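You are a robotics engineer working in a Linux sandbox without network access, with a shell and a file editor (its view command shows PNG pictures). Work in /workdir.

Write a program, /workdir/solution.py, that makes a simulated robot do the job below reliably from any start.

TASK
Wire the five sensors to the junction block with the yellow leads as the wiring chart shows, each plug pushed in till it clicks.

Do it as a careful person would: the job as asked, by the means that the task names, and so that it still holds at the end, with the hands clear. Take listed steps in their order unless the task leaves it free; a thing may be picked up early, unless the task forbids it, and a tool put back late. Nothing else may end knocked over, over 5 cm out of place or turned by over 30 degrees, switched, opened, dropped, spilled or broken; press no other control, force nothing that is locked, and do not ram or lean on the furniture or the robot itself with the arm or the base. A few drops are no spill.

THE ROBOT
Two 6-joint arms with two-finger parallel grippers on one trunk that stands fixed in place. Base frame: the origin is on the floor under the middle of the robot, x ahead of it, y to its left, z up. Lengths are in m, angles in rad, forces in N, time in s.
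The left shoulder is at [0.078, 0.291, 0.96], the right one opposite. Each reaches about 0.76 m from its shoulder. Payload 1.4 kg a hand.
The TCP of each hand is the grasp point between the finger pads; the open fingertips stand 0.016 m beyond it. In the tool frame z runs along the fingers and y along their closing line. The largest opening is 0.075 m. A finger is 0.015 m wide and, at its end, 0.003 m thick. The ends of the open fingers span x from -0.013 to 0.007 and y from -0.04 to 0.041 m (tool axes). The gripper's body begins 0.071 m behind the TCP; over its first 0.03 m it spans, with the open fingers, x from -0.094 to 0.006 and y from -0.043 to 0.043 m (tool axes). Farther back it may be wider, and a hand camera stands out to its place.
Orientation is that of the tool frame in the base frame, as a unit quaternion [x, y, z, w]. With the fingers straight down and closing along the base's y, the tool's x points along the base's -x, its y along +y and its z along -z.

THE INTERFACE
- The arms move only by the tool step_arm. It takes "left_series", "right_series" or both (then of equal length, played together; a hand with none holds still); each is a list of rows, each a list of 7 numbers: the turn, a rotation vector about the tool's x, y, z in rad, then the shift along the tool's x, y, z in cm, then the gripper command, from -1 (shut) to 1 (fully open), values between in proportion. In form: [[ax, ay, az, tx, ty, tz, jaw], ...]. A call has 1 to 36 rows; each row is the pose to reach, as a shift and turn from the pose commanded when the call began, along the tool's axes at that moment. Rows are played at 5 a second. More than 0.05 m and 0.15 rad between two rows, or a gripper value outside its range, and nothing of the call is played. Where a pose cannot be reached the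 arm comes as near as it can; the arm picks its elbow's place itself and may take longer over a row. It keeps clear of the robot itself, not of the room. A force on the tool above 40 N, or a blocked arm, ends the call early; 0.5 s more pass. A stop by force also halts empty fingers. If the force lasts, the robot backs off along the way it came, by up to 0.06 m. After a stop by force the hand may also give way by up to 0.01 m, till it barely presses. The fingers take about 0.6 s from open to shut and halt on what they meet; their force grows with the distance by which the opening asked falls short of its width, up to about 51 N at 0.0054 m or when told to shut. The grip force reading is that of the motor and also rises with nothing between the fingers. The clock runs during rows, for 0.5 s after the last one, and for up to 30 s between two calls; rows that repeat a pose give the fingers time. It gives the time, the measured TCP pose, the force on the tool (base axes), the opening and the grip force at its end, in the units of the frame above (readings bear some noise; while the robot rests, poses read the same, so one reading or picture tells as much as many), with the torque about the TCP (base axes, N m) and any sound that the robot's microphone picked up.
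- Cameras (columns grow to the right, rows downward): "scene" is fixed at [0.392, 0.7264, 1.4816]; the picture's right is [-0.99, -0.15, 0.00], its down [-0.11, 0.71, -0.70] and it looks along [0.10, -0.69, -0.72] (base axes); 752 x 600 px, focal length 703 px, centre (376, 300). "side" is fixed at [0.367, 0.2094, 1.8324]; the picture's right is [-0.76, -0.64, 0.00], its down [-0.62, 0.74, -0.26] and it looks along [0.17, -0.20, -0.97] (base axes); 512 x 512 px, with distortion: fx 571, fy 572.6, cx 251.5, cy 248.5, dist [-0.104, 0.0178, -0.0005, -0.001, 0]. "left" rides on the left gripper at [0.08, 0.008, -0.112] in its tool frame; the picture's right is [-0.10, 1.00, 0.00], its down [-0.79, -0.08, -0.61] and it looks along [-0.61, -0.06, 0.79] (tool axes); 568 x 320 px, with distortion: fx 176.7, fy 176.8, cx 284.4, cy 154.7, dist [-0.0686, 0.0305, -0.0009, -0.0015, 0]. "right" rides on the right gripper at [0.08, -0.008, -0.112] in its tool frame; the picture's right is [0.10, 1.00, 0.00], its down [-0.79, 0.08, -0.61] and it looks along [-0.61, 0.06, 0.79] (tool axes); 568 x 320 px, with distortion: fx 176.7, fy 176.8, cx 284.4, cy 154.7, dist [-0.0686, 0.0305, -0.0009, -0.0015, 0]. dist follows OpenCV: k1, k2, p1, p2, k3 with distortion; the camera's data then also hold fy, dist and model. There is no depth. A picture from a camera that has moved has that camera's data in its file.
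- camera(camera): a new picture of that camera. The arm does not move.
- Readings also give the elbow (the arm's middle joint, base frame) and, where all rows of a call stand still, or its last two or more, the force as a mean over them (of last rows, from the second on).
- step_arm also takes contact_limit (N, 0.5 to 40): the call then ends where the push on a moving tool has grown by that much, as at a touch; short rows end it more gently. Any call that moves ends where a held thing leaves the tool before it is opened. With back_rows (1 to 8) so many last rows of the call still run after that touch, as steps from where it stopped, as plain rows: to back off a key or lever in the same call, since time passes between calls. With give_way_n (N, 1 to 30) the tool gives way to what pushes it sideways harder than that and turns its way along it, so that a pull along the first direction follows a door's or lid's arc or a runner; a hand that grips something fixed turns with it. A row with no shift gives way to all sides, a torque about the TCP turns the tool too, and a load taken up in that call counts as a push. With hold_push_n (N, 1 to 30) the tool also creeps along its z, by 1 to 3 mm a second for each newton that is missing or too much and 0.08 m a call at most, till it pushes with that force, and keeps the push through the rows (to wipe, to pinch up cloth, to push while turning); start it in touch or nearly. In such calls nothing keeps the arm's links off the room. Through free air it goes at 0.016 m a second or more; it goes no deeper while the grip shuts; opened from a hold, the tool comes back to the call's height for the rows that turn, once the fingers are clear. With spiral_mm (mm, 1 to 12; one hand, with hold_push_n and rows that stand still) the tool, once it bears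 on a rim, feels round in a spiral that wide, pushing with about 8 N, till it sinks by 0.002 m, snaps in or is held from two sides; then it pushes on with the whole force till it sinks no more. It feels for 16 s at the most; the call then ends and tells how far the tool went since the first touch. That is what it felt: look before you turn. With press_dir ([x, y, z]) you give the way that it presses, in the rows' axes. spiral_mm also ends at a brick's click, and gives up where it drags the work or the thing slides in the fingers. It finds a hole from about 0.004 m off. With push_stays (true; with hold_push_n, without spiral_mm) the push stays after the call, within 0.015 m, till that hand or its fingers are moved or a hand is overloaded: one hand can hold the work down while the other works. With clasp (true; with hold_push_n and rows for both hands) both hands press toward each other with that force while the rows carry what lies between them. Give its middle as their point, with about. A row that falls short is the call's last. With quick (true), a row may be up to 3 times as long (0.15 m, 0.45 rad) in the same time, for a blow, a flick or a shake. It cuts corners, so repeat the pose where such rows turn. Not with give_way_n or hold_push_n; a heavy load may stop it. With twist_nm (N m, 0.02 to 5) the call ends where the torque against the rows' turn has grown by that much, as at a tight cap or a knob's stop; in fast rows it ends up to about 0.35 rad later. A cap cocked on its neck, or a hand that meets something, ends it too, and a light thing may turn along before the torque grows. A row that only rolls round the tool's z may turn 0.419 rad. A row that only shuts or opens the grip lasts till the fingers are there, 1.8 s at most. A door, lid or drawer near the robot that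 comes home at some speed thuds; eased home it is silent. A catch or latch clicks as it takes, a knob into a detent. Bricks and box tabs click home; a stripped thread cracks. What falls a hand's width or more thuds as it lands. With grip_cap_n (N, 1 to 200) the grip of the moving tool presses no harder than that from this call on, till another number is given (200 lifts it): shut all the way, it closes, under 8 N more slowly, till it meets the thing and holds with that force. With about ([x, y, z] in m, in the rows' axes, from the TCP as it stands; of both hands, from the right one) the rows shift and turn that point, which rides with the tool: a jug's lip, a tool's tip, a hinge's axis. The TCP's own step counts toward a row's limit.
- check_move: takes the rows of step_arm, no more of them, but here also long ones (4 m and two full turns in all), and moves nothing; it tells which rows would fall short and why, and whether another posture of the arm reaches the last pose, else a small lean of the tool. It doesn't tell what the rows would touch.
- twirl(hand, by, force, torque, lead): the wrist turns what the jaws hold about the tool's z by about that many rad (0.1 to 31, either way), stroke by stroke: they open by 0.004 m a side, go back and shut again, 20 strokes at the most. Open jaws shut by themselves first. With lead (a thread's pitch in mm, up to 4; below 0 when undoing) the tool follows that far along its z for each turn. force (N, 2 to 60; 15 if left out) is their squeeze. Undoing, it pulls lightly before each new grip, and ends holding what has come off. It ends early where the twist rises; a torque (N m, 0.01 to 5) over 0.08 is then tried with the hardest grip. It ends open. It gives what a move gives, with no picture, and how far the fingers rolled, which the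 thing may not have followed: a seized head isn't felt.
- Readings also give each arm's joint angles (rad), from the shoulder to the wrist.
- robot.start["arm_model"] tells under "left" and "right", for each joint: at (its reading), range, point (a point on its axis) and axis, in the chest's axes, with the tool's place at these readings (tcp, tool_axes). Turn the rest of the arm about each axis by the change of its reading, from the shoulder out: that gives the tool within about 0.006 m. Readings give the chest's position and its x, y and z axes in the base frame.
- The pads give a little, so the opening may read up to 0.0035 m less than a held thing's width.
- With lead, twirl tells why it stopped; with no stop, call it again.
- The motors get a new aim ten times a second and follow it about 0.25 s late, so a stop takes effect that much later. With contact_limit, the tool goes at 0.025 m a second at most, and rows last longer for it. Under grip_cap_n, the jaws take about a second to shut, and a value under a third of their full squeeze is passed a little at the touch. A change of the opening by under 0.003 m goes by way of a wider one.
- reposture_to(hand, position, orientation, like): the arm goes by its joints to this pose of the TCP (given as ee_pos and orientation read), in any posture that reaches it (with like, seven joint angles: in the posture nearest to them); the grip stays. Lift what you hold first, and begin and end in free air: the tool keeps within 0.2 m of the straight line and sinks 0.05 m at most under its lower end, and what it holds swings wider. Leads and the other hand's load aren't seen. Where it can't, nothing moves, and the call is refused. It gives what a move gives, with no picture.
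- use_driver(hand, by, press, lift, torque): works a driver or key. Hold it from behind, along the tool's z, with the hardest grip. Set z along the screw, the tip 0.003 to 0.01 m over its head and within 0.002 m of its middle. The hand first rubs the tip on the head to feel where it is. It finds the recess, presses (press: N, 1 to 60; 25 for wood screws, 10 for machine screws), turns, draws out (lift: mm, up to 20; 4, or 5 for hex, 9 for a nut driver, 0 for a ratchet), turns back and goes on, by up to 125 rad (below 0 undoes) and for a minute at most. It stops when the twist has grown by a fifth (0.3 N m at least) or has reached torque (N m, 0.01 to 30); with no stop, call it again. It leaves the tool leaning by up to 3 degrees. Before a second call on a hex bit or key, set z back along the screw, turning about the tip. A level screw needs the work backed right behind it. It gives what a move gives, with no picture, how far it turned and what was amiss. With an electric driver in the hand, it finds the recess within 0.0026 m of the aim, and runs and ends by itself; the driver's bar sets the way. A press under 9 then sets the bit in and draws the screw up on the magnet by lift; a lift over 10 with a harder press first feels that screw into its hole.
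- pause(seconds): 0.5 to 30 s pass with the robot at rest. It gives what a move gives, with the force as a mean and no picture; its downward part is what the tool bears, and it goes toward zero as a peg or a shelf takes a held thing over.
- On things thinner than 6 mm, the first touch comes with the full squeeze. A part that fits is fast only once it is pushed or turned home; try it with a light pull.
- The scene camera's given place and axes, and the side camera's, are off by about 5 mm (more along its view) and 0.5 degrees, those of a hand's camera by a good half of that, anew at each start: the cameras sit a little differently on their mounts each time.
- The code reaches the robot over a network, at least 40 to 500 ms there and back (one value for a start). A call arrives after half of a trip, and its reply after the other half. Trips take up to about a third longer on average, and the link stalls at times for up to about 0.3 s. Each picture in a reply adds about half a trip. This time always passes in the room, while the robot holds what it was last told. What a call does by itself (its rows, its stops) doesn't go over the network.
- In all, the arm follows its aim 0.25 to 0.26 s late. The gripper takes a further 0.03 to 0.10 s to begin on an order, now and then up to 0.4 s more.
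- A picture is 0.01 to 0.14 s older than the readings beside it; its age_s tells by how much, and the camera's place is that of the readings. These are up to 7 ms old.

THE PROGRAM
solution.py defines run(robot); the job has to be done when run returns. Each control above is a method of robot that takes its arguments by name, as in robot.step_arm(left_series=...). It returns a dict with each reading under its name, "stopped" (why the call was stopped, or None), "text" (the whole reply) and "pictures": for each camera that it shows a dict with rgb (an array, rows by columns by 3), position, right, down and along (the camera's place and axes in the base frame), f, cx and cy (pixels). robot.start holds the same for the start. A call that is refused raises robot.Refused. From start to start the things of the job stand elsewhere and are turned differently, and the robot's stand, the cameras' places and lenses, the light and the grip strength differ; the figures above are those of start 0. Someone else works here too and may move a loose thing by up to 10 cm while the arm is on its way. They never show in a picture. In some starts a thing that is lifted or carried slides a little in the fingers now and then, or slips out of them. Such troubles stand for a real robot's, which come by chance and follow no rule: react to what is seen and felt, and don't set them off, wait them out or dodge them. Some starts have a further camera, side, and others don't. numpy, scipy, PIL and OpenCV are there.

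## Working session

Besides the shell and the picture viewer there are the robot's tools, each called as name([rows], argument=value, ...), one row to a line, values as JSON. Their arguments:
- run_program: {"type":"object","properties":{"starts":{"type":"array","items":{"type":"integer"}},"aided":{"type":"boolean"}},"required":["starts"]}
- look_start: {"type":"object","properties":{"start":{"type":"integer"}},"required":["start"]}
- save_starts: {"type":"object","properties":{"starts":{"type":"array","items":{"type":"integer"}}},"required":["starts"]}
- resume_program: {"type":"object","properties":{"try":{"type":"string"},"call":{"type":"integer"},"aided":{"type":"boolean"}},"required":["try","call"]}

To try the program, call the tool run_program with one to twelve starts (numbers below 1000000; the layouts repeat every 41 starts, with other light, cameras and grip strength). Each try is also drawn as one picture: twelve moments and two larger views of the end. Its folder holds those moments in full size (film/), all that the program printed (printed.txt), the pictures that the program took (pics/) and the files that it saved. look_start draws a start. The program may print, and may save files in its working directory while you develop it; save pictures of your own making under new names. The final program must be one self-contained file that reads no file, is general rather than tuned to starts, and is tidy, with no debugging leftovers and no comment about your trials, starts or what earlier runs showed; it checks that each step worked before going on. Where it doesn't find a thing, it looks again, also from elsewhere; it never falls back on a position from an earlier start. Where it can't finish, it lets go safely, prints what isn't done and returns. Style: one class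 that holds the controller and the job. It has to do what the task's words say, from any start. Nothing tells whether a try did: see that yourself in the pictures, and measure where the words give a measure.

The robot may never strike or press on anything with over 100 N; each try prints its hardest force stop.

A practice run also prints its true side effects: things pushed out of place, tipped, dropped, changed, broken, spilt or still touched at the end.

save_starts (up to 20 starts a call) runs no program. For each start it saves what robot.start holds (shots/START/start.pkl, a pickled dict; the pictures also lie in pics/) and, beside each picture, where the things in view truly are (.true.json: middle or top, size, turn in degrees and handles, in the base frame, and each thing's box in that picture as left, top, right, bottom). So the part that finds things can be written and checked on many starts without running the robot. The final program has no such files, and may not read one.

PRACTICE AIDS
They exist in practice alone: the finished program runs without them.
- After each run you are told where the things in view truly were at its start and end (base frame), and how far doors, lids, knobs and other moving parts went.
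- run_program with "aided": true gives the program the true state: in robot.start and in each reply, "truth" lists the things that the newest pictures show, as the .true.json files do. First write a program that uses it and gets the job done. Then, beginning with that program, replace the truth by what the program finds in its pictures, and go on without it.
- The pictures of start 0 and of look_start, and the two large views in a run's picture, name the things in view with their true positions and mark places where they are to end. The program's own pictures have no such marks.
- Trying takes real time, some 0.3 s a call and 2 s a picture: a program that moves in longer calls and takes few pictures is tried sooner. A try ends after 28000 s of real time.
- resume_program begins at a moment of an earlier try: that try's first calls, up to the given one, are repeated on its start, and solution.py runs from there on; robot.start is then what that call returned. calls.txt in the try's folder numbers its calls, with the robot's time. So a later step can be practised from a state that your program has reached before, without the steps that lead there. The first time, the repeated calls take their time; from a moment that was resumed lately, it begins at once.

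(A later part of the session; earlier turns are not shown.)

View /workdir/tmp/sc0.png

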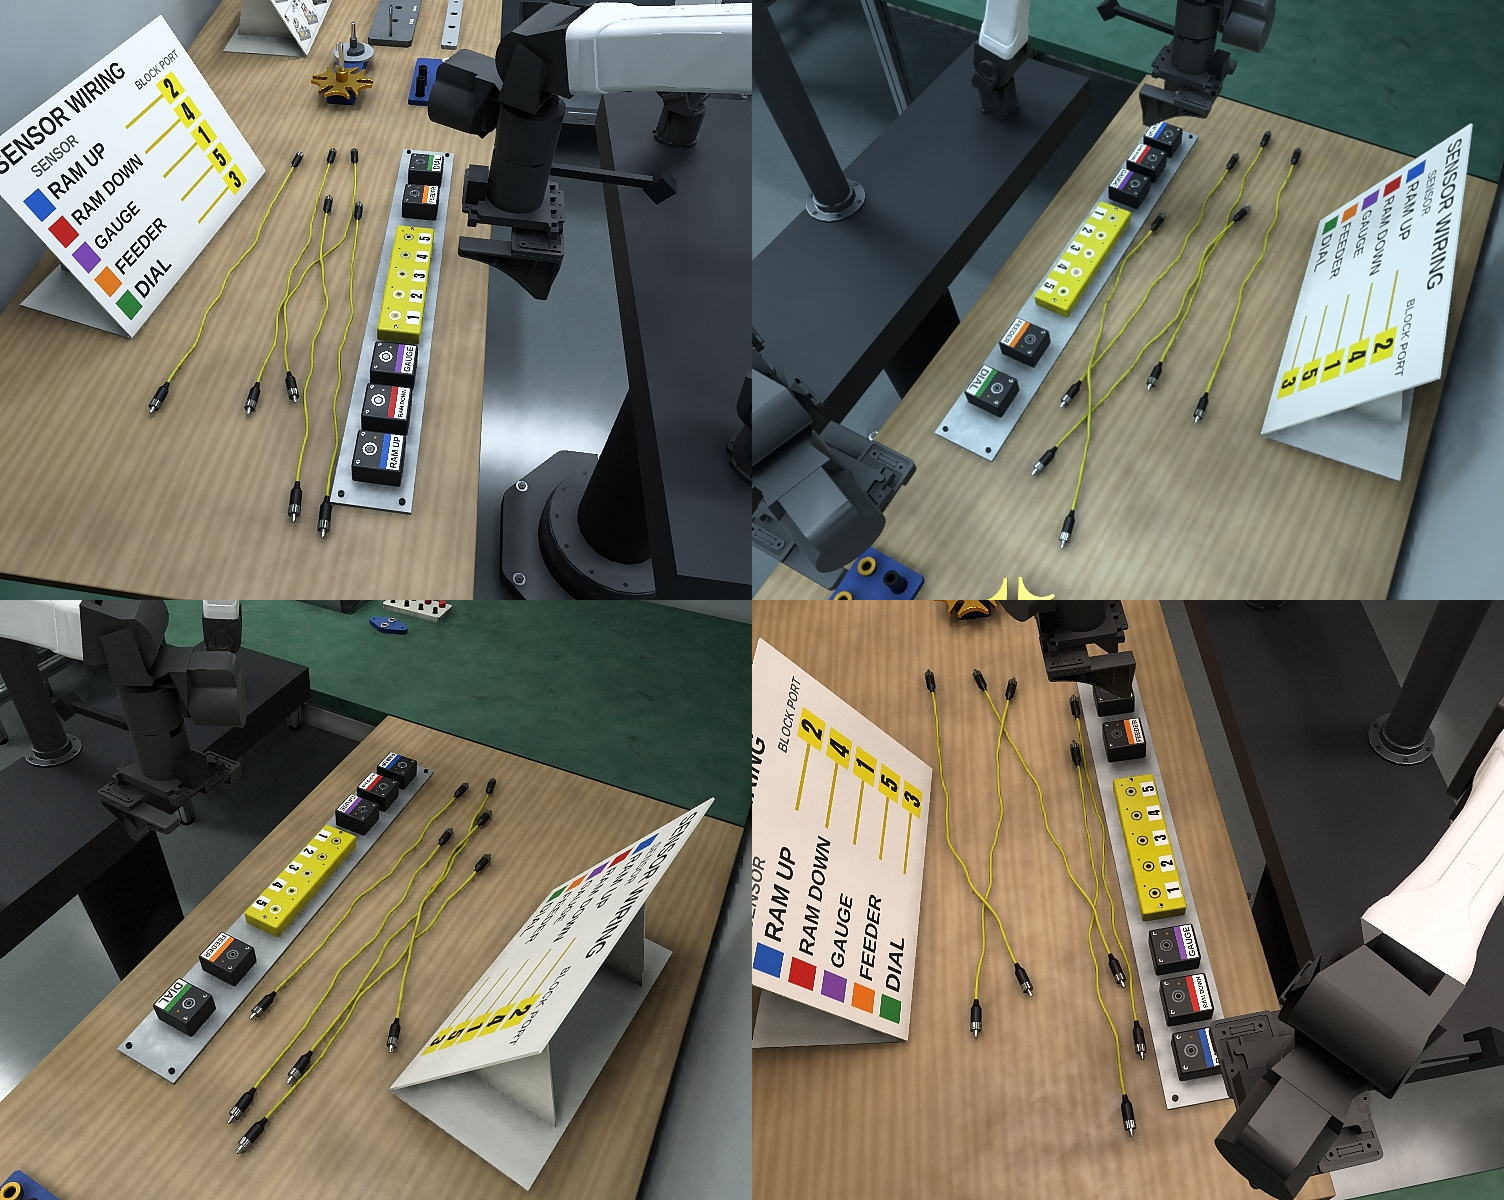

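View /workdir/tmp/sc4.png

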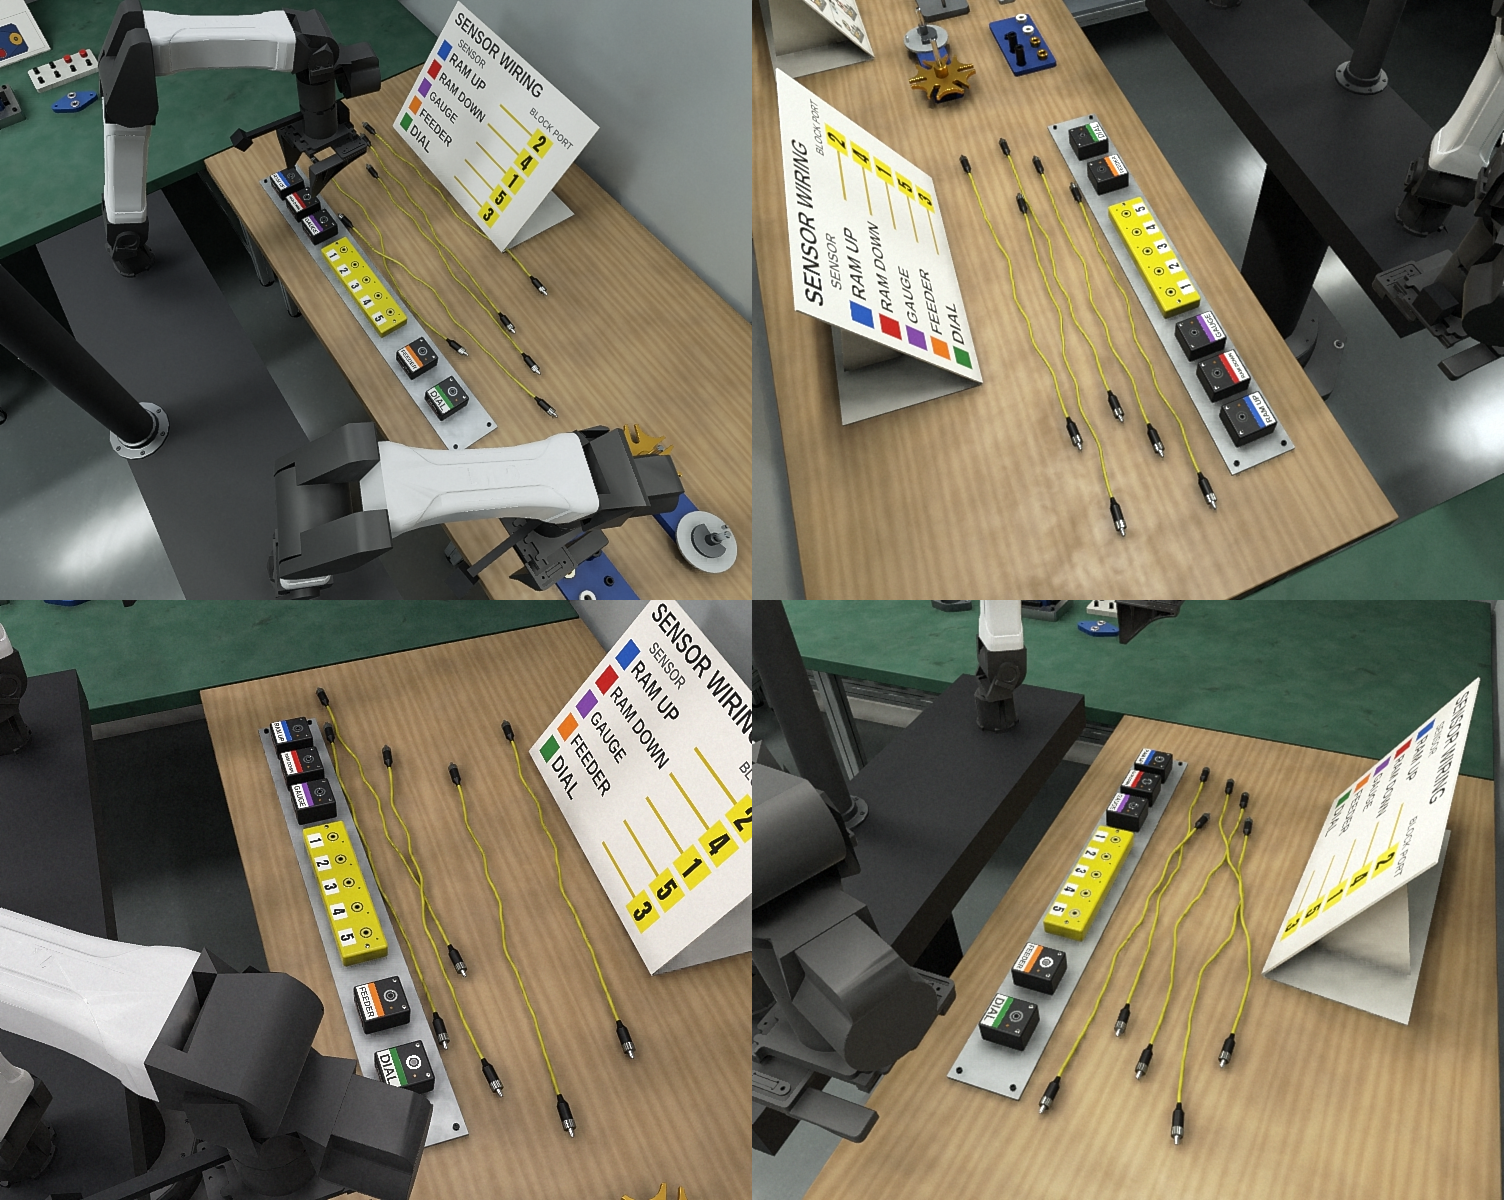

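View /workdir/tmp/sc8.png

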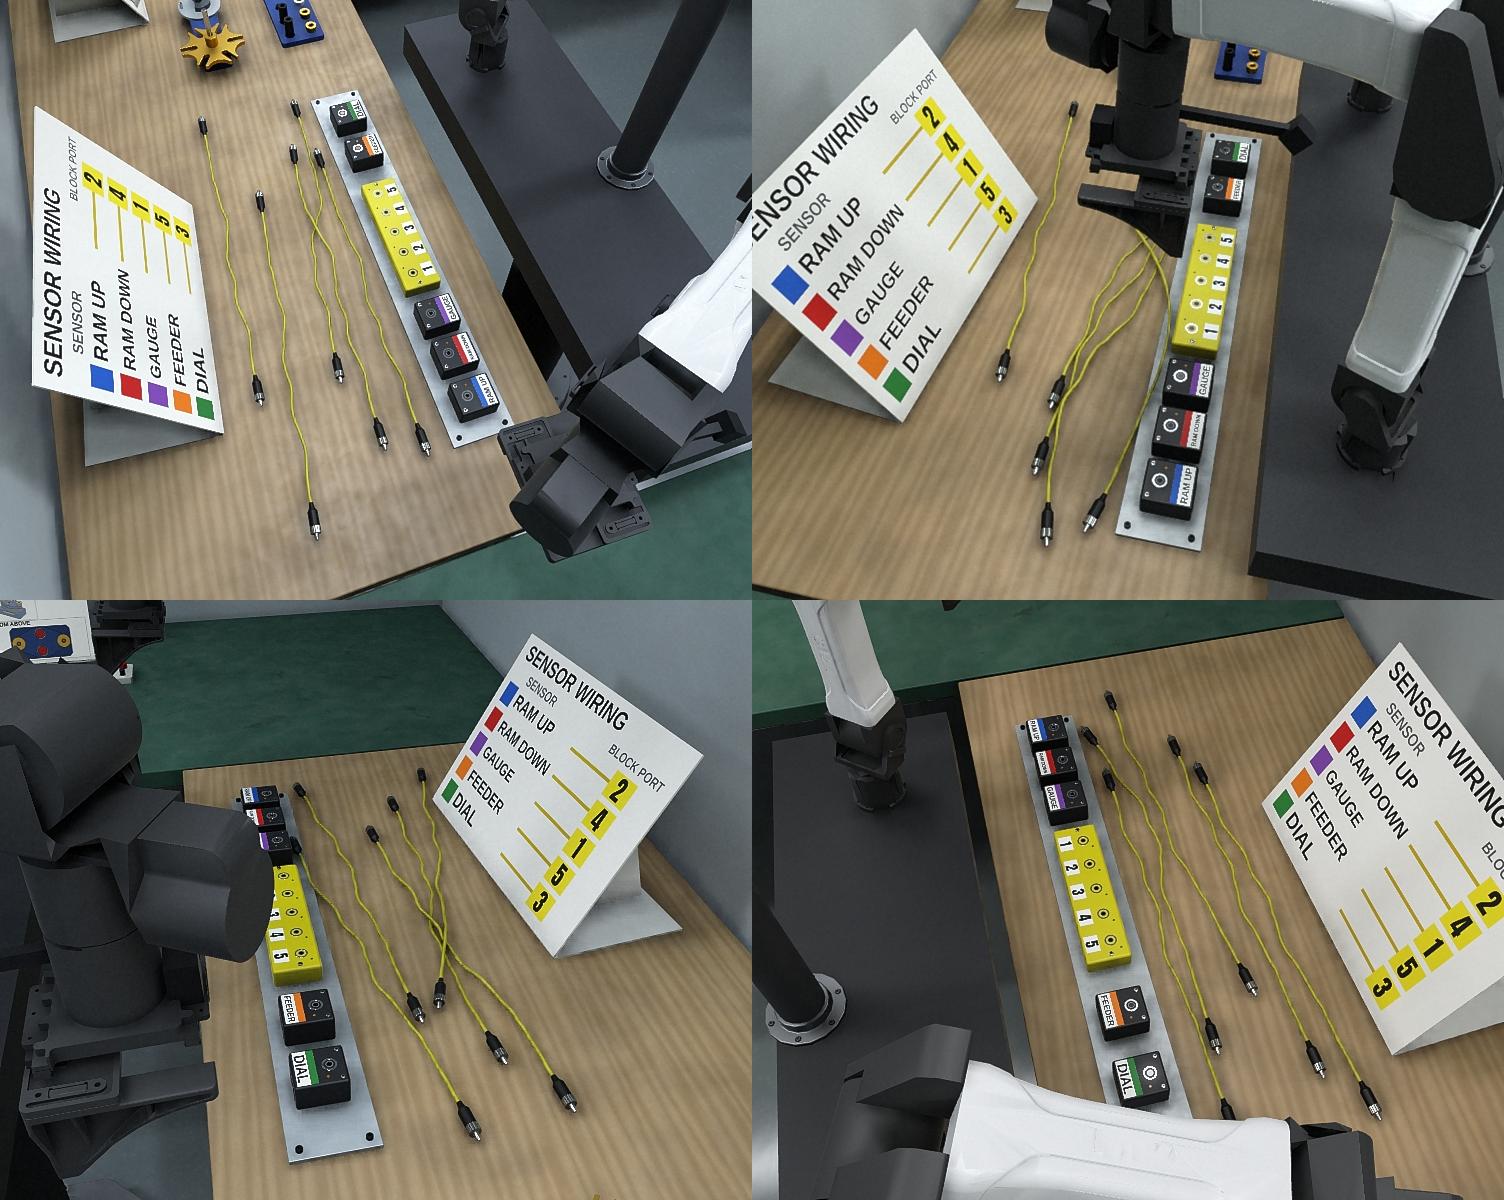

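View /workdir/tmp/sc12.png

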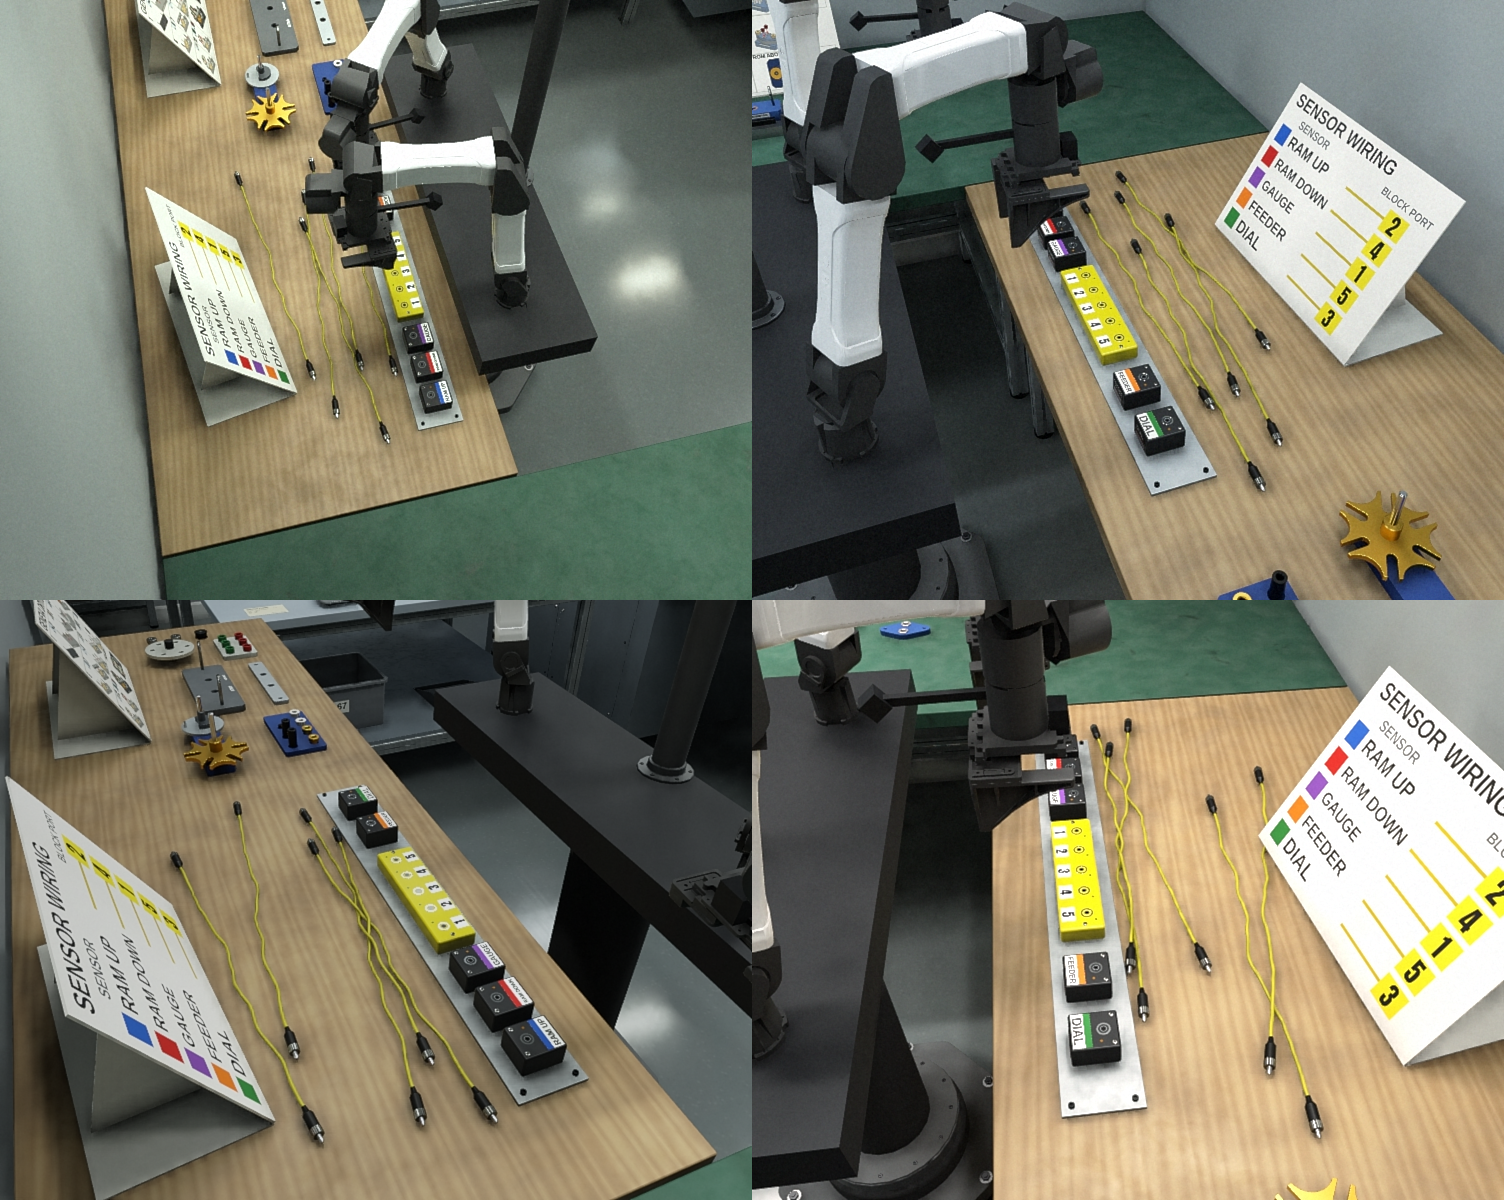

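View /workdir/tmp/sc16.png

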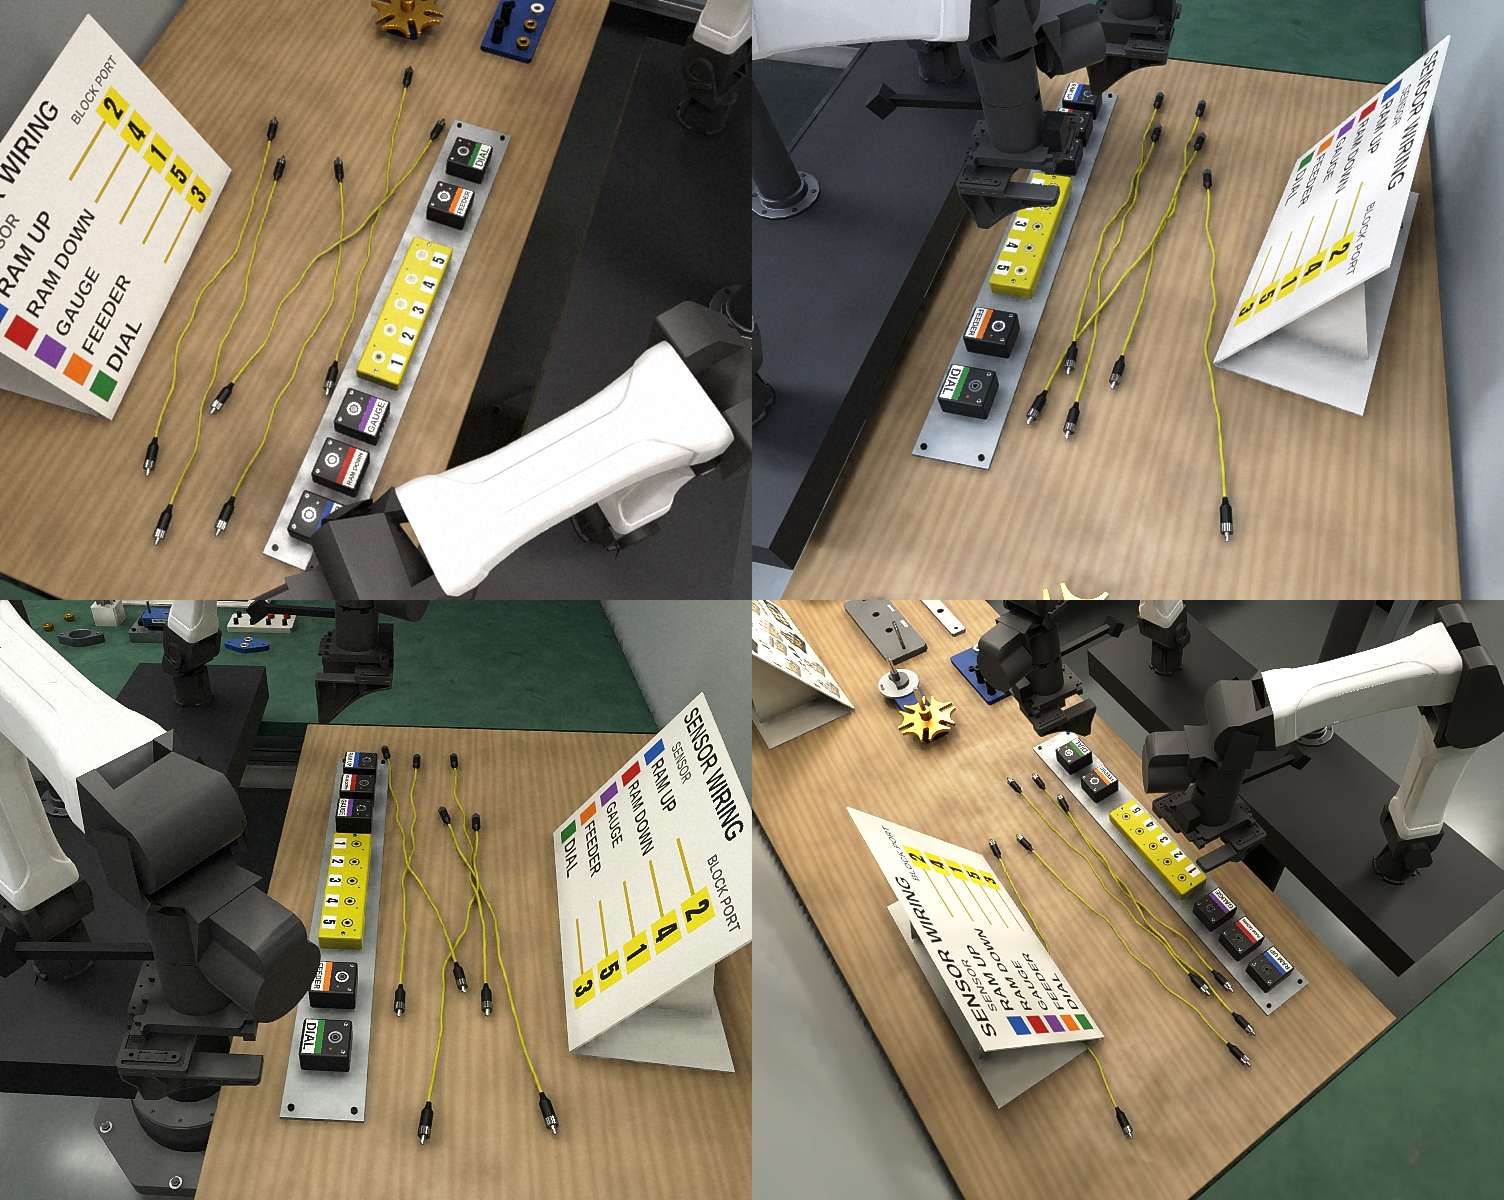

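```bash
cd /workdir && python3 -c "
import cv2,numpy as np,json
def crop(i,x0,y0,w,h,s):
    im=cv2.imread(f'shots/{i}/pics/000_scene.png')[y0:y0+h,x0:x0+w]
    return cv2.resize(im,None,fx=s,fy=s,interpolation=cv2.INTER_CUBIC)
a=np.hstack([crop(6,540,480,60,70,6),crop(5,335,480,60,70,6),crop(3,345,475,60,70,6),crop(17,445,480,60,70,6)])
b=np.hstack([crop(6,310,300,120,140,6),crop(3,340,250,120,140,6)])
cv2.imwrite('tmp/z.png',np.vstack([a,b]))
for i in range(20):
    th={}
    for c in ['scene','side','left','right']:
        for t in json.load(open(f'shots/{i}/pics/000_{c}.true.json'))['things']:
            th[(t['name'],tuple(t.get('centre',[0])))]=t
    P=np.array([t['centre'] for t in th.values() if t['name']=='sensor plug'])
    L=[t for t in th.values() if t['name']=='sensor lead']
    ch=[round(max(np.linalg.norm(np.array(a)-b) for a in t['corners'] for b in t['corners']),3) for t in L]
    D=np.linalg.norm(P[:,None]-P[None],axis=2)+np.eye(len(P))
    print(i,len(P),P.min(0),P.max(0),round(np.abs(P[:,1]).min(),3),ch,round(D.min(),3),set(k[0] for k in th)-{'sensor plug','sensor lead'} if i<2 else '')
"
```

```text
0 10 [ 0.506 -0.336  0.747] [0.751 0.372 0.747] 0.18 [np.float64(0.502), np.float64(0.485), np.float64(0.502), np.float64(0.501), np.float64(0.502)] 0.039 {'foot bush'}
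1 10 [ 0.377 -0.258  0.747] [0.58  0.549 0.747] 0.006 [np.float64(0.502), np.float64(0.494), np.float64(0.503), np.float64(0.499), np.float64(0.503)] 0.069 {'spacer sleeve'}
2 10 [ 0.484 -0.329  0.747] [0.658 0.412 0.747] 0.131 [np.float64(0.501), np.float64(0.502), np.float64(0.502), np.float64(0.502), np.float64(0.499)] 0.04 
3 10 [ 0.365 -0.335  0.747] [0.583 0.402 0.747] 0.15 [np.float64(0.501), np.float64(0.502), np.float64(0.501), np.float64(0.497), np.float64(0.502)] 0.056 
4 10 [ 0.463 -0.291  0.747] [0.699 0.457 0.747] 0.093 [np.float64(0.493), np.float64(0.5), np.float64(0.502), np.float64(0.502), np.float64(0.5)] 0.038 
5 10 [ 0.465 -0.199  0.747] [0.623 0.509 0.747] 0.045 [np.float64(0.502), np.float64(0.501), np.float64(0.501), np.float64(0.502), np.float64(0.502)] 0.068 
6 10 [ 0.515 -0.385  0.747] [0.791 0.397 0.747] 0.156 [np.float64(0.502), np.float64(0.5), np.float64(0.502), np.float64(0.502), np.float64(0.502)] 0.084 
7 10 [ 0.387 -0.256  0.747] [0.568 0.424 0.747] 0.129 [np.float64(0.501), np.float64(0.502), np.float64(0.498), np.float64(0.497), np.float64(0.496)] 0.045 
8 10 [ 0.38  -0.423  0.747] [0.593 0.335 0.747] 0.13 [np.float64(0.502), np.float64(0.5), np.float64(0.498), np.float64(0.502), np.float64(0.502)] 0.048 
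9 10 [ 0.317 -0.335  0.747] [0.542 0.409 0.747] 0.126 [np.float64(0.494), np.float64(0.474), np.float64(0.498), np.float64(0.5), np.float64(0.502)] 0.052 
10 10 [ 0.493 -0.314  0.747] [0.74  0.413 0.753] 0.127 [np.float64(0.5), np.float64(0.502), np.float64(0.501), np.float64(0.5), np.float64(0.501)] 0.038 
11 10 [ 0.371 -0.222  0.747] [0.565 0.519 0.747] 0.033 [np.float64(0.502), np.float64(0.497), np.float64(0.502), np.float64(0.502), np.float64(0.501)] 0.07 
12 10 [ 0.32  -0.232  0.747] [0.562 0.493 0.747] 0.058 [np.float64(0.502), np.float64(0.502), np.float64(0.502), np.float64(0.502), np.float64(0.502)] 0.063 
13 10 [ 0.539 -0.445  0.747] [0.687 0.348 0.747] 0.109 [np.float64(0.502), np.float64(0.502), np.float64(0.502), np.float64(0.501), np.float64(0.501)] 0.052 
14 10 [ 0.464 -0.327  0.747] [0.732 0.389 0.747] 0.163 [np.float64(0.5), np.float64(0.501), np.float64(0.501), np.float64(0.503), np.float64(0.502)] 0.053 
15 10 [ 0.464 -0.409  0.747] [0.731 0.387 0.747] 0.144 [np.float64(0.5), np.float64(0.501), np.float64(0.5), np.float64(0.5), np.float64(0.501)] 0.062 
16 10 [ 0.415 -0.33   0.747] [0.666 0.466 0.747] 0.08 [np.float64(0.495), np.float64(0.503), np.float64(0.498), np.float64(0.498), np.float64(0.502)] 0.073 
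17 10 [ 0.337 -0.278  0.747] [0.583 0.446 0.747] 0.106 [np.float64(0.5), np.float64(0.501), np.float64(0.502), np.float64(0.499), np.float64(0.501)] 0.048 
18 10 [ 0.397 -0.422  0.747] [0.61  0.324 0.747] 0.123 [np.float64(0.502), np.float64(0.5), np.float64(0.5), np.float64(0.499), np.float64(0.502)] 0.047 
19 10 [ 0.375 -0.309  0.747] [0.642 0.372 0.747] 0.179 [np.float64(0.499), np.float64(0.501), np.float64(0.502), np.float64(0.503), np.float64(0.502)] 0.04 
```

View /workdir/tmp/z.png

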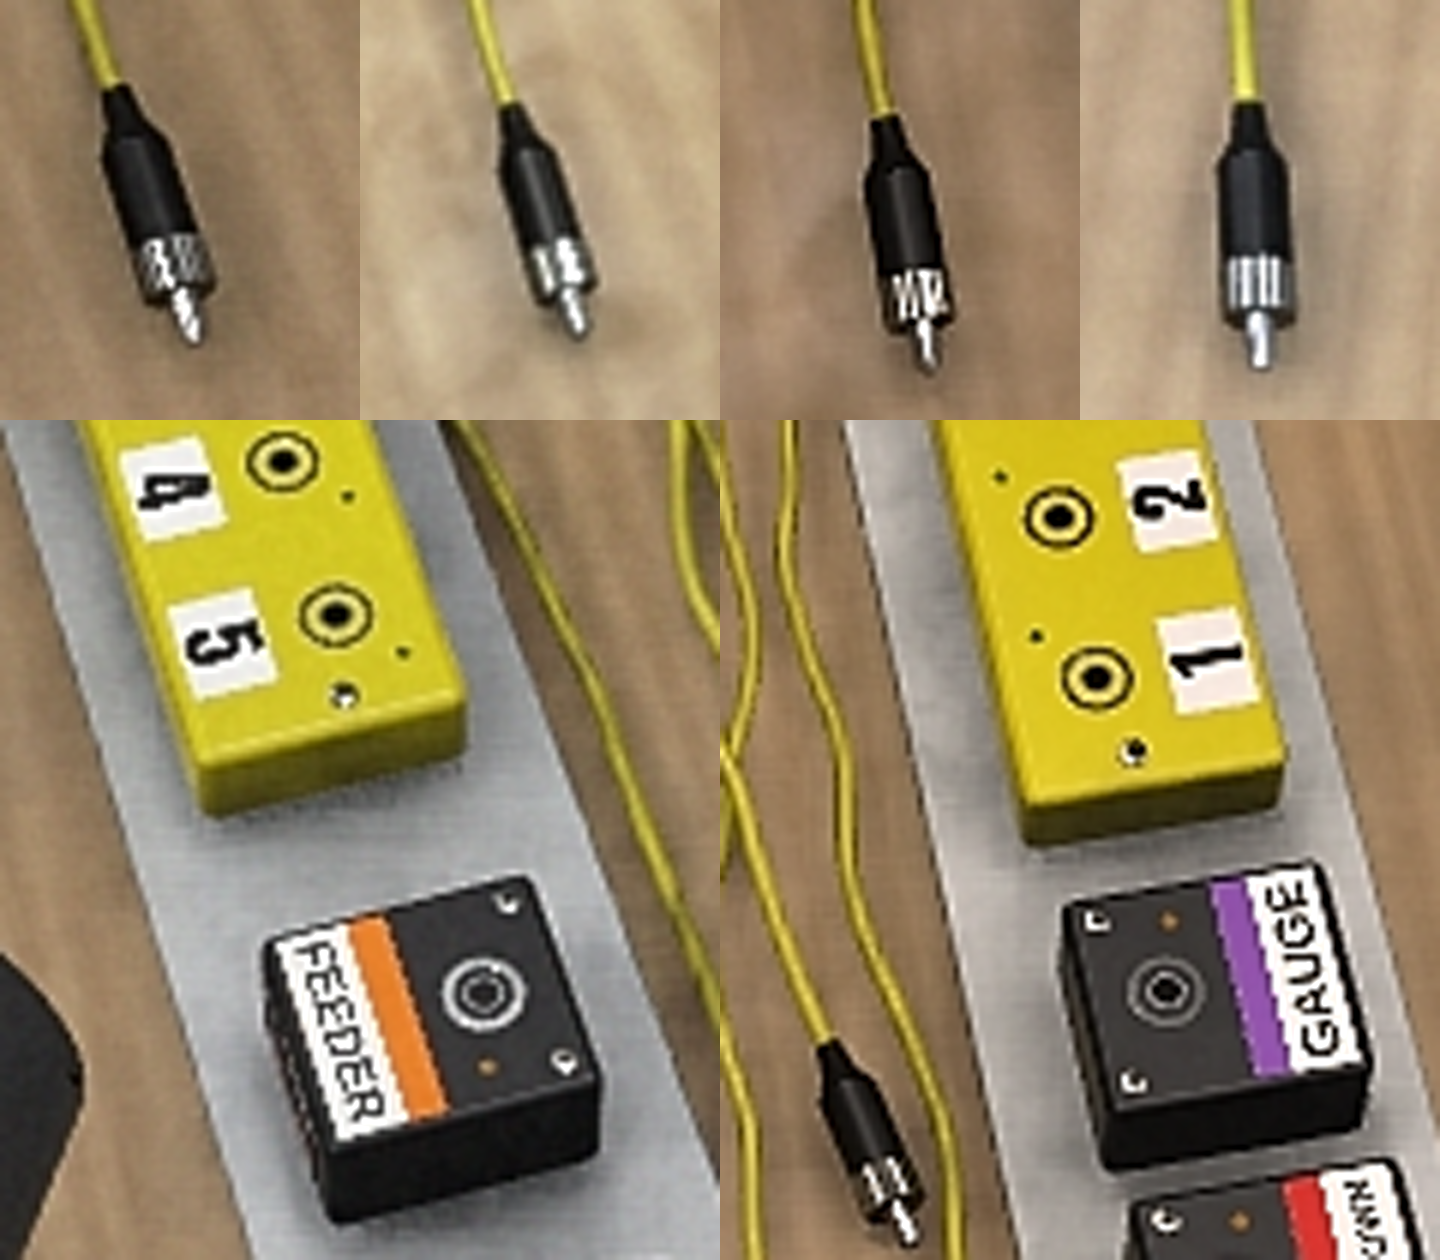

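```bash
mkdir -p /workdir/dev && cd /workdir && cat > dev/kin.py <<'EOF'
import numpy as np
from scipy.spatial.transform import Rotation as Rot
def rotv(v): return Rot.from_rotvec(v).as_matrix()
def logr(R): return Rot.from_matrix(R).as_rotvec()
def unit(v):
    v=np.asarray(v,float); return v/np.linalg.norm(v)
class Arm:
    def __init__(s,start,side):
        m=start['arm_model'][side]
        C=np.array(start['chest axes'],float).T; c=np.array(start['chest position'],float)
        s.at=np.array(m['at']); s.rng=np.array(m['range'])
        s.pt=np.array(m['point'])@C.T+c
        ax=np.array(m['axis'])@C.T
        s.ax=ax/np.maximum(np.linalg.norm(ax,axis=1,keepdims=True),1e-9)
        s.tcp=C@np.array(m['tcp'])+c
        s.R=Rot.from_matrix(C@np.array(m['tool_axes']).T).as_matrix()
    def fk(s,q,full=False):
        R=np.eye(3); t=np.zeros(3); P=[];A=[]
        for i in range(7):
            p=R@s.pt[i]+t; a=R@s.ax[i]; P.append(p);A.append(a)
            Q=rotv(a*(q[i]-s.at[i])); R=Q@R; t=Q@(t-p)+p
        if full: return R@s.tcp+t,R@s.R,np.array(P),np.array(A)
        return R@s.tcp+t,R@s.R
    def ik(s,p,R,q0=None,n=60):
        q=np.array(s.at if q0 is None else q0,float)
        for _ in range(n):
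            pp,RR,P,A=s.fk(q,True)
            e=np.r_[p-pp,0.3*logr(R@RR.T)]
            if np.linalg.norm(e)<1e-4: break
            J=np.vstack([np.cross(A,pp-P).T,0.3*A.T])
            d=J.T@np.linalg.solve(J@J.T+1e-4*np.eye(6),e)
            d*=min(1,0.4/np.abs(d).max())
            q=np.clip(q+d,s.rng[:,0],s.rng[:,1])
        return q,np.linalg.norm(e)
EOF
python3 -c "
import sys; sys.path.insert(0,'dev')
from kin import *
import pickle
np.set_printoptions(precision=3,suppress=True,linewidth=150)
d=pickle.load(open('shots/0/start.pkl','rb'))
for side in ['left','right']:
  a=Arm(d,side)
  p,R,P,A=a.fk([0,0,0,np.pi/2,0,np.pi/2,0],True);print(p,R,P,A,sep='\n')
"
cat > solution.py <<'EOF'
import time, os, sys, pickle
import numpy as np
def run(robot):
    print(os.getcwd(), os.listdir('.'), os.path.exists('/workdir/dev/kin.py'))
    print([a for a in dir(robot) if not a.startswith('_')])
    t=time.time()
    r=robot.step_arm(left_series=[[0,0,0,0,0,-1,1],[0,0,0,0,0,-2,0]])
    print(time.time()-t, r['text'], list(r), list(r['pictures']))
    t=time.time()
    r=robot.camera(camera='left')
    print(time.time()-t, r['text'], list(r), list(r['pictures']))
    print(r.get('truth'))
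    t=time.time()
    r=robot.check_move(left_series=[[0,0,0,-50,0,-1,1],[0,1,0,-20,0,-2,0]])
    print(time.time()-t, r['text'], list(r))
    t=time.time()
    r=robot.step_arm(left_series=[[0,0,0,-0.5*i,0,0,-1] for i in range(36)])
    print(time.time()-t, r['text'], list(r), list(r['pictures']))
    t=time.time()
    r=robot.pause(seconds=5)
    print(time.time()-t, r['text'], list(r), list(r['pictures']))
    t=time.time()
    r=robot.camera(camera='left')
    print(time.time()-t)
    t=time.time()
    r=robot.camera(camera='scene')
    print(time.time()-t)
EOF
```

```text
[0.565 0.3   1.24 ]
[[ 0.  0.  1.]
 [-0.  1. -0.]
 [-1. -0.  0.]]
[[0.06  0.3   0.919]
 [0.08  0.3   0.96 ]
 [0.08  0.3   0.96 ]
 [0.08  0.3   1.224]
 [0.325 0.3   1.284]
 [0.399 0.3   1.323]
 [0.434 0.3   1.284]]
[[ 0.  0. -1.]
 [ 0.  1.  0.]
 [ 0.  0.  0.]
 [ 0.  1. -0.]
 [ 0.  1. -0.]
 [-0.  0.  1.]
 [-1.  0. -0.]]
[ 0.565 -0.3    1.24 ]
[[-0.     0.001  1.   ]
 [ 0.     1.    -0.001]
 [-1.     0.    -0.   ]]
[[ 0.06  -0.3    0.919]
 [ 0.08  -0.3    0.96 ]
 [ 0.08  -0.3    0.96 ]
 [ 0.08  -0.3    1.224]
 [ 0.325 -0.3    1.284]
 [ 0.399 -0.3    1.323]
 [ 0.434 -0.3    1.284]]
[[ 0.     0.     1.   ]
 [ 0.     1.     0.   ]
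 [ 0.     0.     0.   ]
 [ 0.     1.     0.   ]
 [ 0.     1.     0.   ]
 [-0.     0.    -1.   ]
 [ 1.    -0.001 -0.   ]]
```

run_program(starts=[0], aided=true)

```text
start 0: the program ran to its end; ended at 14 s after 7 calls; force stops 0; side effects: none; picture: runs/002_start0/film.png
truly, at the start (base frame, m): sensor lead middle [0.532, 0.096, 0.743]; sensor plug middle [0.506, 0.372, 0.747], turned -171.0 degrees; sensor plug middle [0.557, -0.18, 0.747], turned 17.0 degrees; sensor lead middle [0.594, -0.066, 0.743]; sensor plug middle [0.583, 0.2, 0.747], turned 19.0 degrees; sensor plug middle [0.59, -0.336, 0.747], turned 11.0 degrees; sensor lead middle [0.631, -0.052, 0.743]; sensor plug middle [0.63, 0.225, 0.747], turned 6.0 degrees; sensor plug middle [0.631, -0.33, 0.747], turned 4.0 degrees; sensor lead middle [0.575, 0.084, 0.744]; sensor plug middle [0.543, 0.359, 0.747], turned 1.0 degrees; sensor plug middle [0.611, -0.19, 0.747], turned -87.0 degrees; sensor lead middle [0.72, -0.034, 0.743]; sensor plug middle [0.751, 0.241, 0.747], turned -5.0 degrees; sensor plug middle [0.69, -0.31, 0.747], turned -6.0 degrees; foot bush middle [0.447, -0.558, 0.755], turned 180.0 degrees
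truly, at the end (base frame, m): sensor lead middle [0.532, 0.096, 0.743]; sensor plug middle [0.506, 0.372, 0.747], turned -171.0 degrees; sensor plug middle [0.557, -0.18, 0.747], turned 17.0 degrees; sensor lead middle [0.594, -0.066, 0.743]; sensor plug middle [0.583, 0.2, 0.747], turned 19.0 degrees; sensor plug middle [0.59, -0.336, 0.747], turned 11.0 degrees; sensor lead middle [0.631, -0.052, 0.743]; sensor plug middle [0.63, 0.225, 0.747], turned 6.0 degrees; sensor plug middle [0.631, -0.33, 0.747], turned 4.0 degrees; sensor lead middle [0.575, 0.084, 0.744]; sensor plug middle [0.543, 0.359, 0.747], turned 1.0 degrees; sensor plug middle [0.611, -0.19, 0.747], turned -87.0 degrees; sensor lead middle [0.72, -0.034, 0.743]; sensor plug middle [0.751, 0.241, 0.747], turned -5.0 degrees; sensor plug middle [0.69, -0.31, 0.747], turned -6.0 degrees; foot bush middle [0.447, -0.558, 0.755], turned 180.0 degrees
1, 0.0, 0.976, 1.522, 1.583, 0.356]
left_elbow: [0.2211, 0.241, 1.176]
left hand out of reach, approached as far as the arm can: row 26 (row 26: joint 4 at its end (1 is at the shoulder); short by 0.007 m and 0.0 rad)
right_ee_pos: [0.2622, -0.4678, 1.0146]
right_orientation: [0.002, 1.0, -0.006, -0.002]
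right_contact_force: [-0.1, 0.1, 0.3]
right_ft_torque: [0.01, -0.05, -0.02]
right_opening: 0.0749
right_gripper_force: 0.1
right_joint angles: [-0.592, 0.101, 0.0, 1.581, 1.454, 1.583, -0.588]
right_elbow: [0.0989, -0.3259, 1.2231]
left joints allow a turn about the tool's z of: [2.443, -1.745]
chest position: [0.0, -0.0001, 0.9599]
chest axes: [[1.0, 0.0, 0.0], [0.0, 1.0, 0.0], [0.0, 0.0, 1.0]] ['stopped', 'text', 'clock', 'left_ee_pos', 'left_orientation', 'left_contact_force', 'left_ft_torque', 'left_opening', 'left_gripper_force', 'left_joint angles', 'left_elbow', 'left hand out of reach, approached as far as the arm can', 'right_ee_pos', 'right_orientation', 'right_contact_force', 'right_ft_torque', 'right_opening', 'right_gripper_force', 'right_joint angles', 'right_elbow', "left joints allow a turn about the tool's z of", 'chest position', 'chest axes', 'truth', 'pictures'] []
2.5724925994873047 clock: 13.5
left_ee_pos: [0.4157, 0.1547, 0.9912]
left_orientation: [-0.001, 1.0, -0.001, 0.017]
left_contact_force: [-2.4, 0.5, -0.8]
left_mean force: [-3.53, 0.96, -1.65]
left_ft_torque: [-0.02, -0.06, 0.02]
left_opening: 0.0
left_gripper_force: 39.3
left_joint angles: [0.353, 0.611, 0.0, 0.974, 1.522, 1.583, 0.356]
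left_elbow: [0.2211, 0.241, 1.176]
right_ee_pos: [0.2622, -0.4678, 1.0146]
right_orientation: [0.002, 1.0, -0.006, -0.002]
right_contact_force: [1.6, 0.2, 0.6]
right_mean force: [0.12, 0.04, 0.05]
right_ft_torque: [0.01, 0.0, 0.01]
right_opening: 0.0749
right_gripper_force: 0.0
right_joint angles: [-0.592, 0.101, 0.0, 1.581, 1.454, 1.583, -0.588]
right_elbow: [0.0989, -0.3259, 1.2231]
chest position: [0.0, -0.0001, 0.9599]
chest axes: [[1.0, 0.0, 0.0], [0.0, 1.0, 0.0], [0.0, 0.0, 1.0]] ['stopped', 'text', 'clock', 'left_ee_pos', 'left_orientation', 'left_contact_force', 'left_mean force', 'left_ft_torque', 'left_opening', 'left_gripper_force', 'left_joint angles', 'left_elbow', 'right_ee_pos', 'right_orientation', 'right_contact_force', 'right_mean force', 'right_ft_torque', 'right_opening', 'right_gripper_force', 'right_joint angles', 'right_elbow', 'chest position', 'chest axes', 'truth', 'pictures'] []
0.7311475276947021
0.7007296085357666
```

```bash
cd /workdir; ls -R runs | head -40; cut -c1-700 runs/002_start0/printed.txt | grep -v '^right_' | head -60; cat runs/002_start0/calls.txt | cut -c1-200
```

```text
runs:
002_start0

runs/002_start0:
calls.txt
film
film.png
pics
printed.txt
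solution.py

runs/002_start0/film:
00_0s.png
01_0s.png
02_8s.png
03_8s.png
04_8s.png
05_13s.png
06_13s.png
07_14s.png
08_14s.png
09_14s.png
10_14s.png
11_14s.png

runs/002_start0/pics:
000_left.json
000_left.png
000_right.json
000_right.png
000_scene.json
000_scene.png
000_side.json
000_side.png
002_left.json
002_left.png
008_left.json
008_left.png
009_scene.json
009_scene.png
/workdir/runs/002_start0 ['.link', 'solution.py', 'printed.txt', 'pics'] True
['Refused', 'start']
0.48842644691467285 clock: 1.1
left_ee_pos: [0.2983, 0.1566, 0.9851]
left_orientation: [0.002, 1.0, 0.002, 0.008]
left_contact_force: [-2.3, 1.6, -2.3]
left_ft_torque: [-0.04, -0.12, 0.0]
left_opening: 0.0382
left_gripper_force: 0.1
left_joint angles: [0.476, 0.157, 0.0, 1.632, 1.339, 1.581, 0.473]
left_elbow: [0.1151, 0.272, 1.2209]
left joints allow a turn about the tool's z of: [2.618, -1.571]
chest position: [0.0, -0.0001, 0.9599]
chest axes: [[1.0, 0.0, 0.0], [0.0, 1.0, 0.0], [0.0, 0.0, 1.0]] ['stopped', 'text', 'clock', 'left_ee_pos', 'left_orientation', 'left_contact_force', 'left_ft_torque', 'left_opening', 'left_gripper_force', 'left_joint angles', 'left_elbow', 'right_ee_pos', 'right_orientation', 'right_contact_force', 'right_ft_torque', 'right_opening', 'right_gripper_force', 'right_joint angles', 'right_elbow', "left joints allow a turn about the tool's z of", 'chest position', 'chest axes', 'truth', 'pictures'] []
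0.5667364597320557 taken ['stopped', 'text', 'taken', 'truth', 'pictures'] ['left']
[{'name': 'sensor lead', 'centre': [0.532, 0.096, 0.743], 'corners': [[0.555, -0.154, 0.747], [0.555, -0.154, 0.747], [0.508, 0.346, 0.747], [0.508, 0.346, 0.747]], 'top_z': 0.747}, {'name': 'sensor plug', 'centre': [0.506, 0.372, 0.747], 'size': [0.013, 0.013, 0.045], 'yaw': -171.0, 'tilt': 90, 'foot_top_z': [0.74, 0.753]}, {'name': 'sensor plug', 'centre': [0.557, -0.18, 0.747], 'size': [0.013, 0.013, 0.045], 'yaw': 17.0, 'tilt': 90, 'foot_top_z': [0.74, 0.753]}, {'name': 'sensor lead', 'centre': [0.594, -0.066, 0.743], 'corners': [[0.585, -0.31, 0.747], [0.593, 0.175, 0.747], [0.593, 0.175, 0.747], [0.585, -0.31, 0.747]], 'top_z': 0.747}, {'name': 'sensor plug', 'centre': [0.583, 0.2, 0.7
0.27781081199645996 left hand would fall short: row 1, 2 (row 1: joint 4 at its end (1 is at the shoulder); short by 0.386 m and 0.0 rad; no clear posture reaches the last pose from here) ['stopped', 'text', 'left hand would fall short', 'truth', 'pictures']
3.5239288806915283 clock: 7.8
left_ee_pos: [0.4154, 0.1547, 0.9911]
left_orientation: [-0.001, 1.0, 0.0, 0.017]
left_contact_force: [-3.7, 1.2, -0.9]
left_ft_torque: [0.0, -0.02, 0.01]
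left_opening: 0.0
left_gripper_force: 39.2
left_joint angles: [0.354, 0.611, 0.0, 0.976, 1.522, 1.583, 0.356]
left_elbow: [0.2211, 0.241, 1.176]
left hand out of reach, approached as far as the arm can: row 26 (row 26: joint 4 at its end (1 is at the shoulder); short by 0.007 m and 0.0 rad)
left joints allow a turn about the tool's z of: [2.443, -1.745]
chest position: [0.0, -0.0001, 0.9599]
chest axes: [[1.0, 0.0, 0.0], [0.0, 1.0, 0.0], [0.0, 0.0, 1.0]] ['stopped', 'text', 'clock', 'left_ee_pos', 'left_orientation', 'left_contact_force', 'left_ft_torque', 'left_opening', 'left_gripper_force', 'left_joint angles', 'left_elbow', 'left hand out of reach, approached as far as the arm can', 'right_ee_pos', 'right_orientation', 'right_contact_force', 'right_ft_torque', 'right_opening', 'right_gripper_force', 'right_joint angles', 'right_elbow', "left joints allow a turn about the tool's z of", 'chest position', 'chest axes', 'truth', 'pictures'] []
2.5724925994873047 clock: 13.5
left_ee_pos: [0.4157, 0.1547, 0.9912]
left_orientation: [-0.001, 1.0, -0.001, 0.017]
left_contact_force: [-2.4, 0.5, -0.8]
left_mean force: [-3.53, 0.96, -1.65]
left_ft_torque: [-0.02, -0.06, 0.02]
left_opening: 0.0
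left_gripper_force: 39.3
left_joint angles: [0.353, 0.611, 0.0, 0.974, 1.522, 1.583, 0.356]
left_elbow: [0.2211, 0.241, 1.176]
chest position: [0.0, -0.0001, 0.9599]
chest axes: [[1.0, 0.0, 0.0], [0.0, 1.0, 0.0], [0.0, 0.0, 1.0]] ['stopped', 'text', 'clock', 'left_ee_pos', 'left_orientation', 'left_contact_force', 'left_mean force', 'left_ft_torque', 'left_opening', 'left_gripper_force', 'left_joint angles', 'left_elbow', 'right_ee_pos', 'right_orientation', 'right_contact_force', 'right_mean force', 'right_ft_torque', 'right_opening', 'right_gripper_force', 'right_joint angles', 'right_elbow', 'chest position', 'chest axes', 'truth', 'pictures'] []
0.7311475276947021
0.7007296085357666
1 1.1 s step_arm
2 1.3 s camera
3 1.6 s check_move
4 7.8 s step_arm
5 13.5 s pause
6 13.7 s camera
7 14.0 s camera
```

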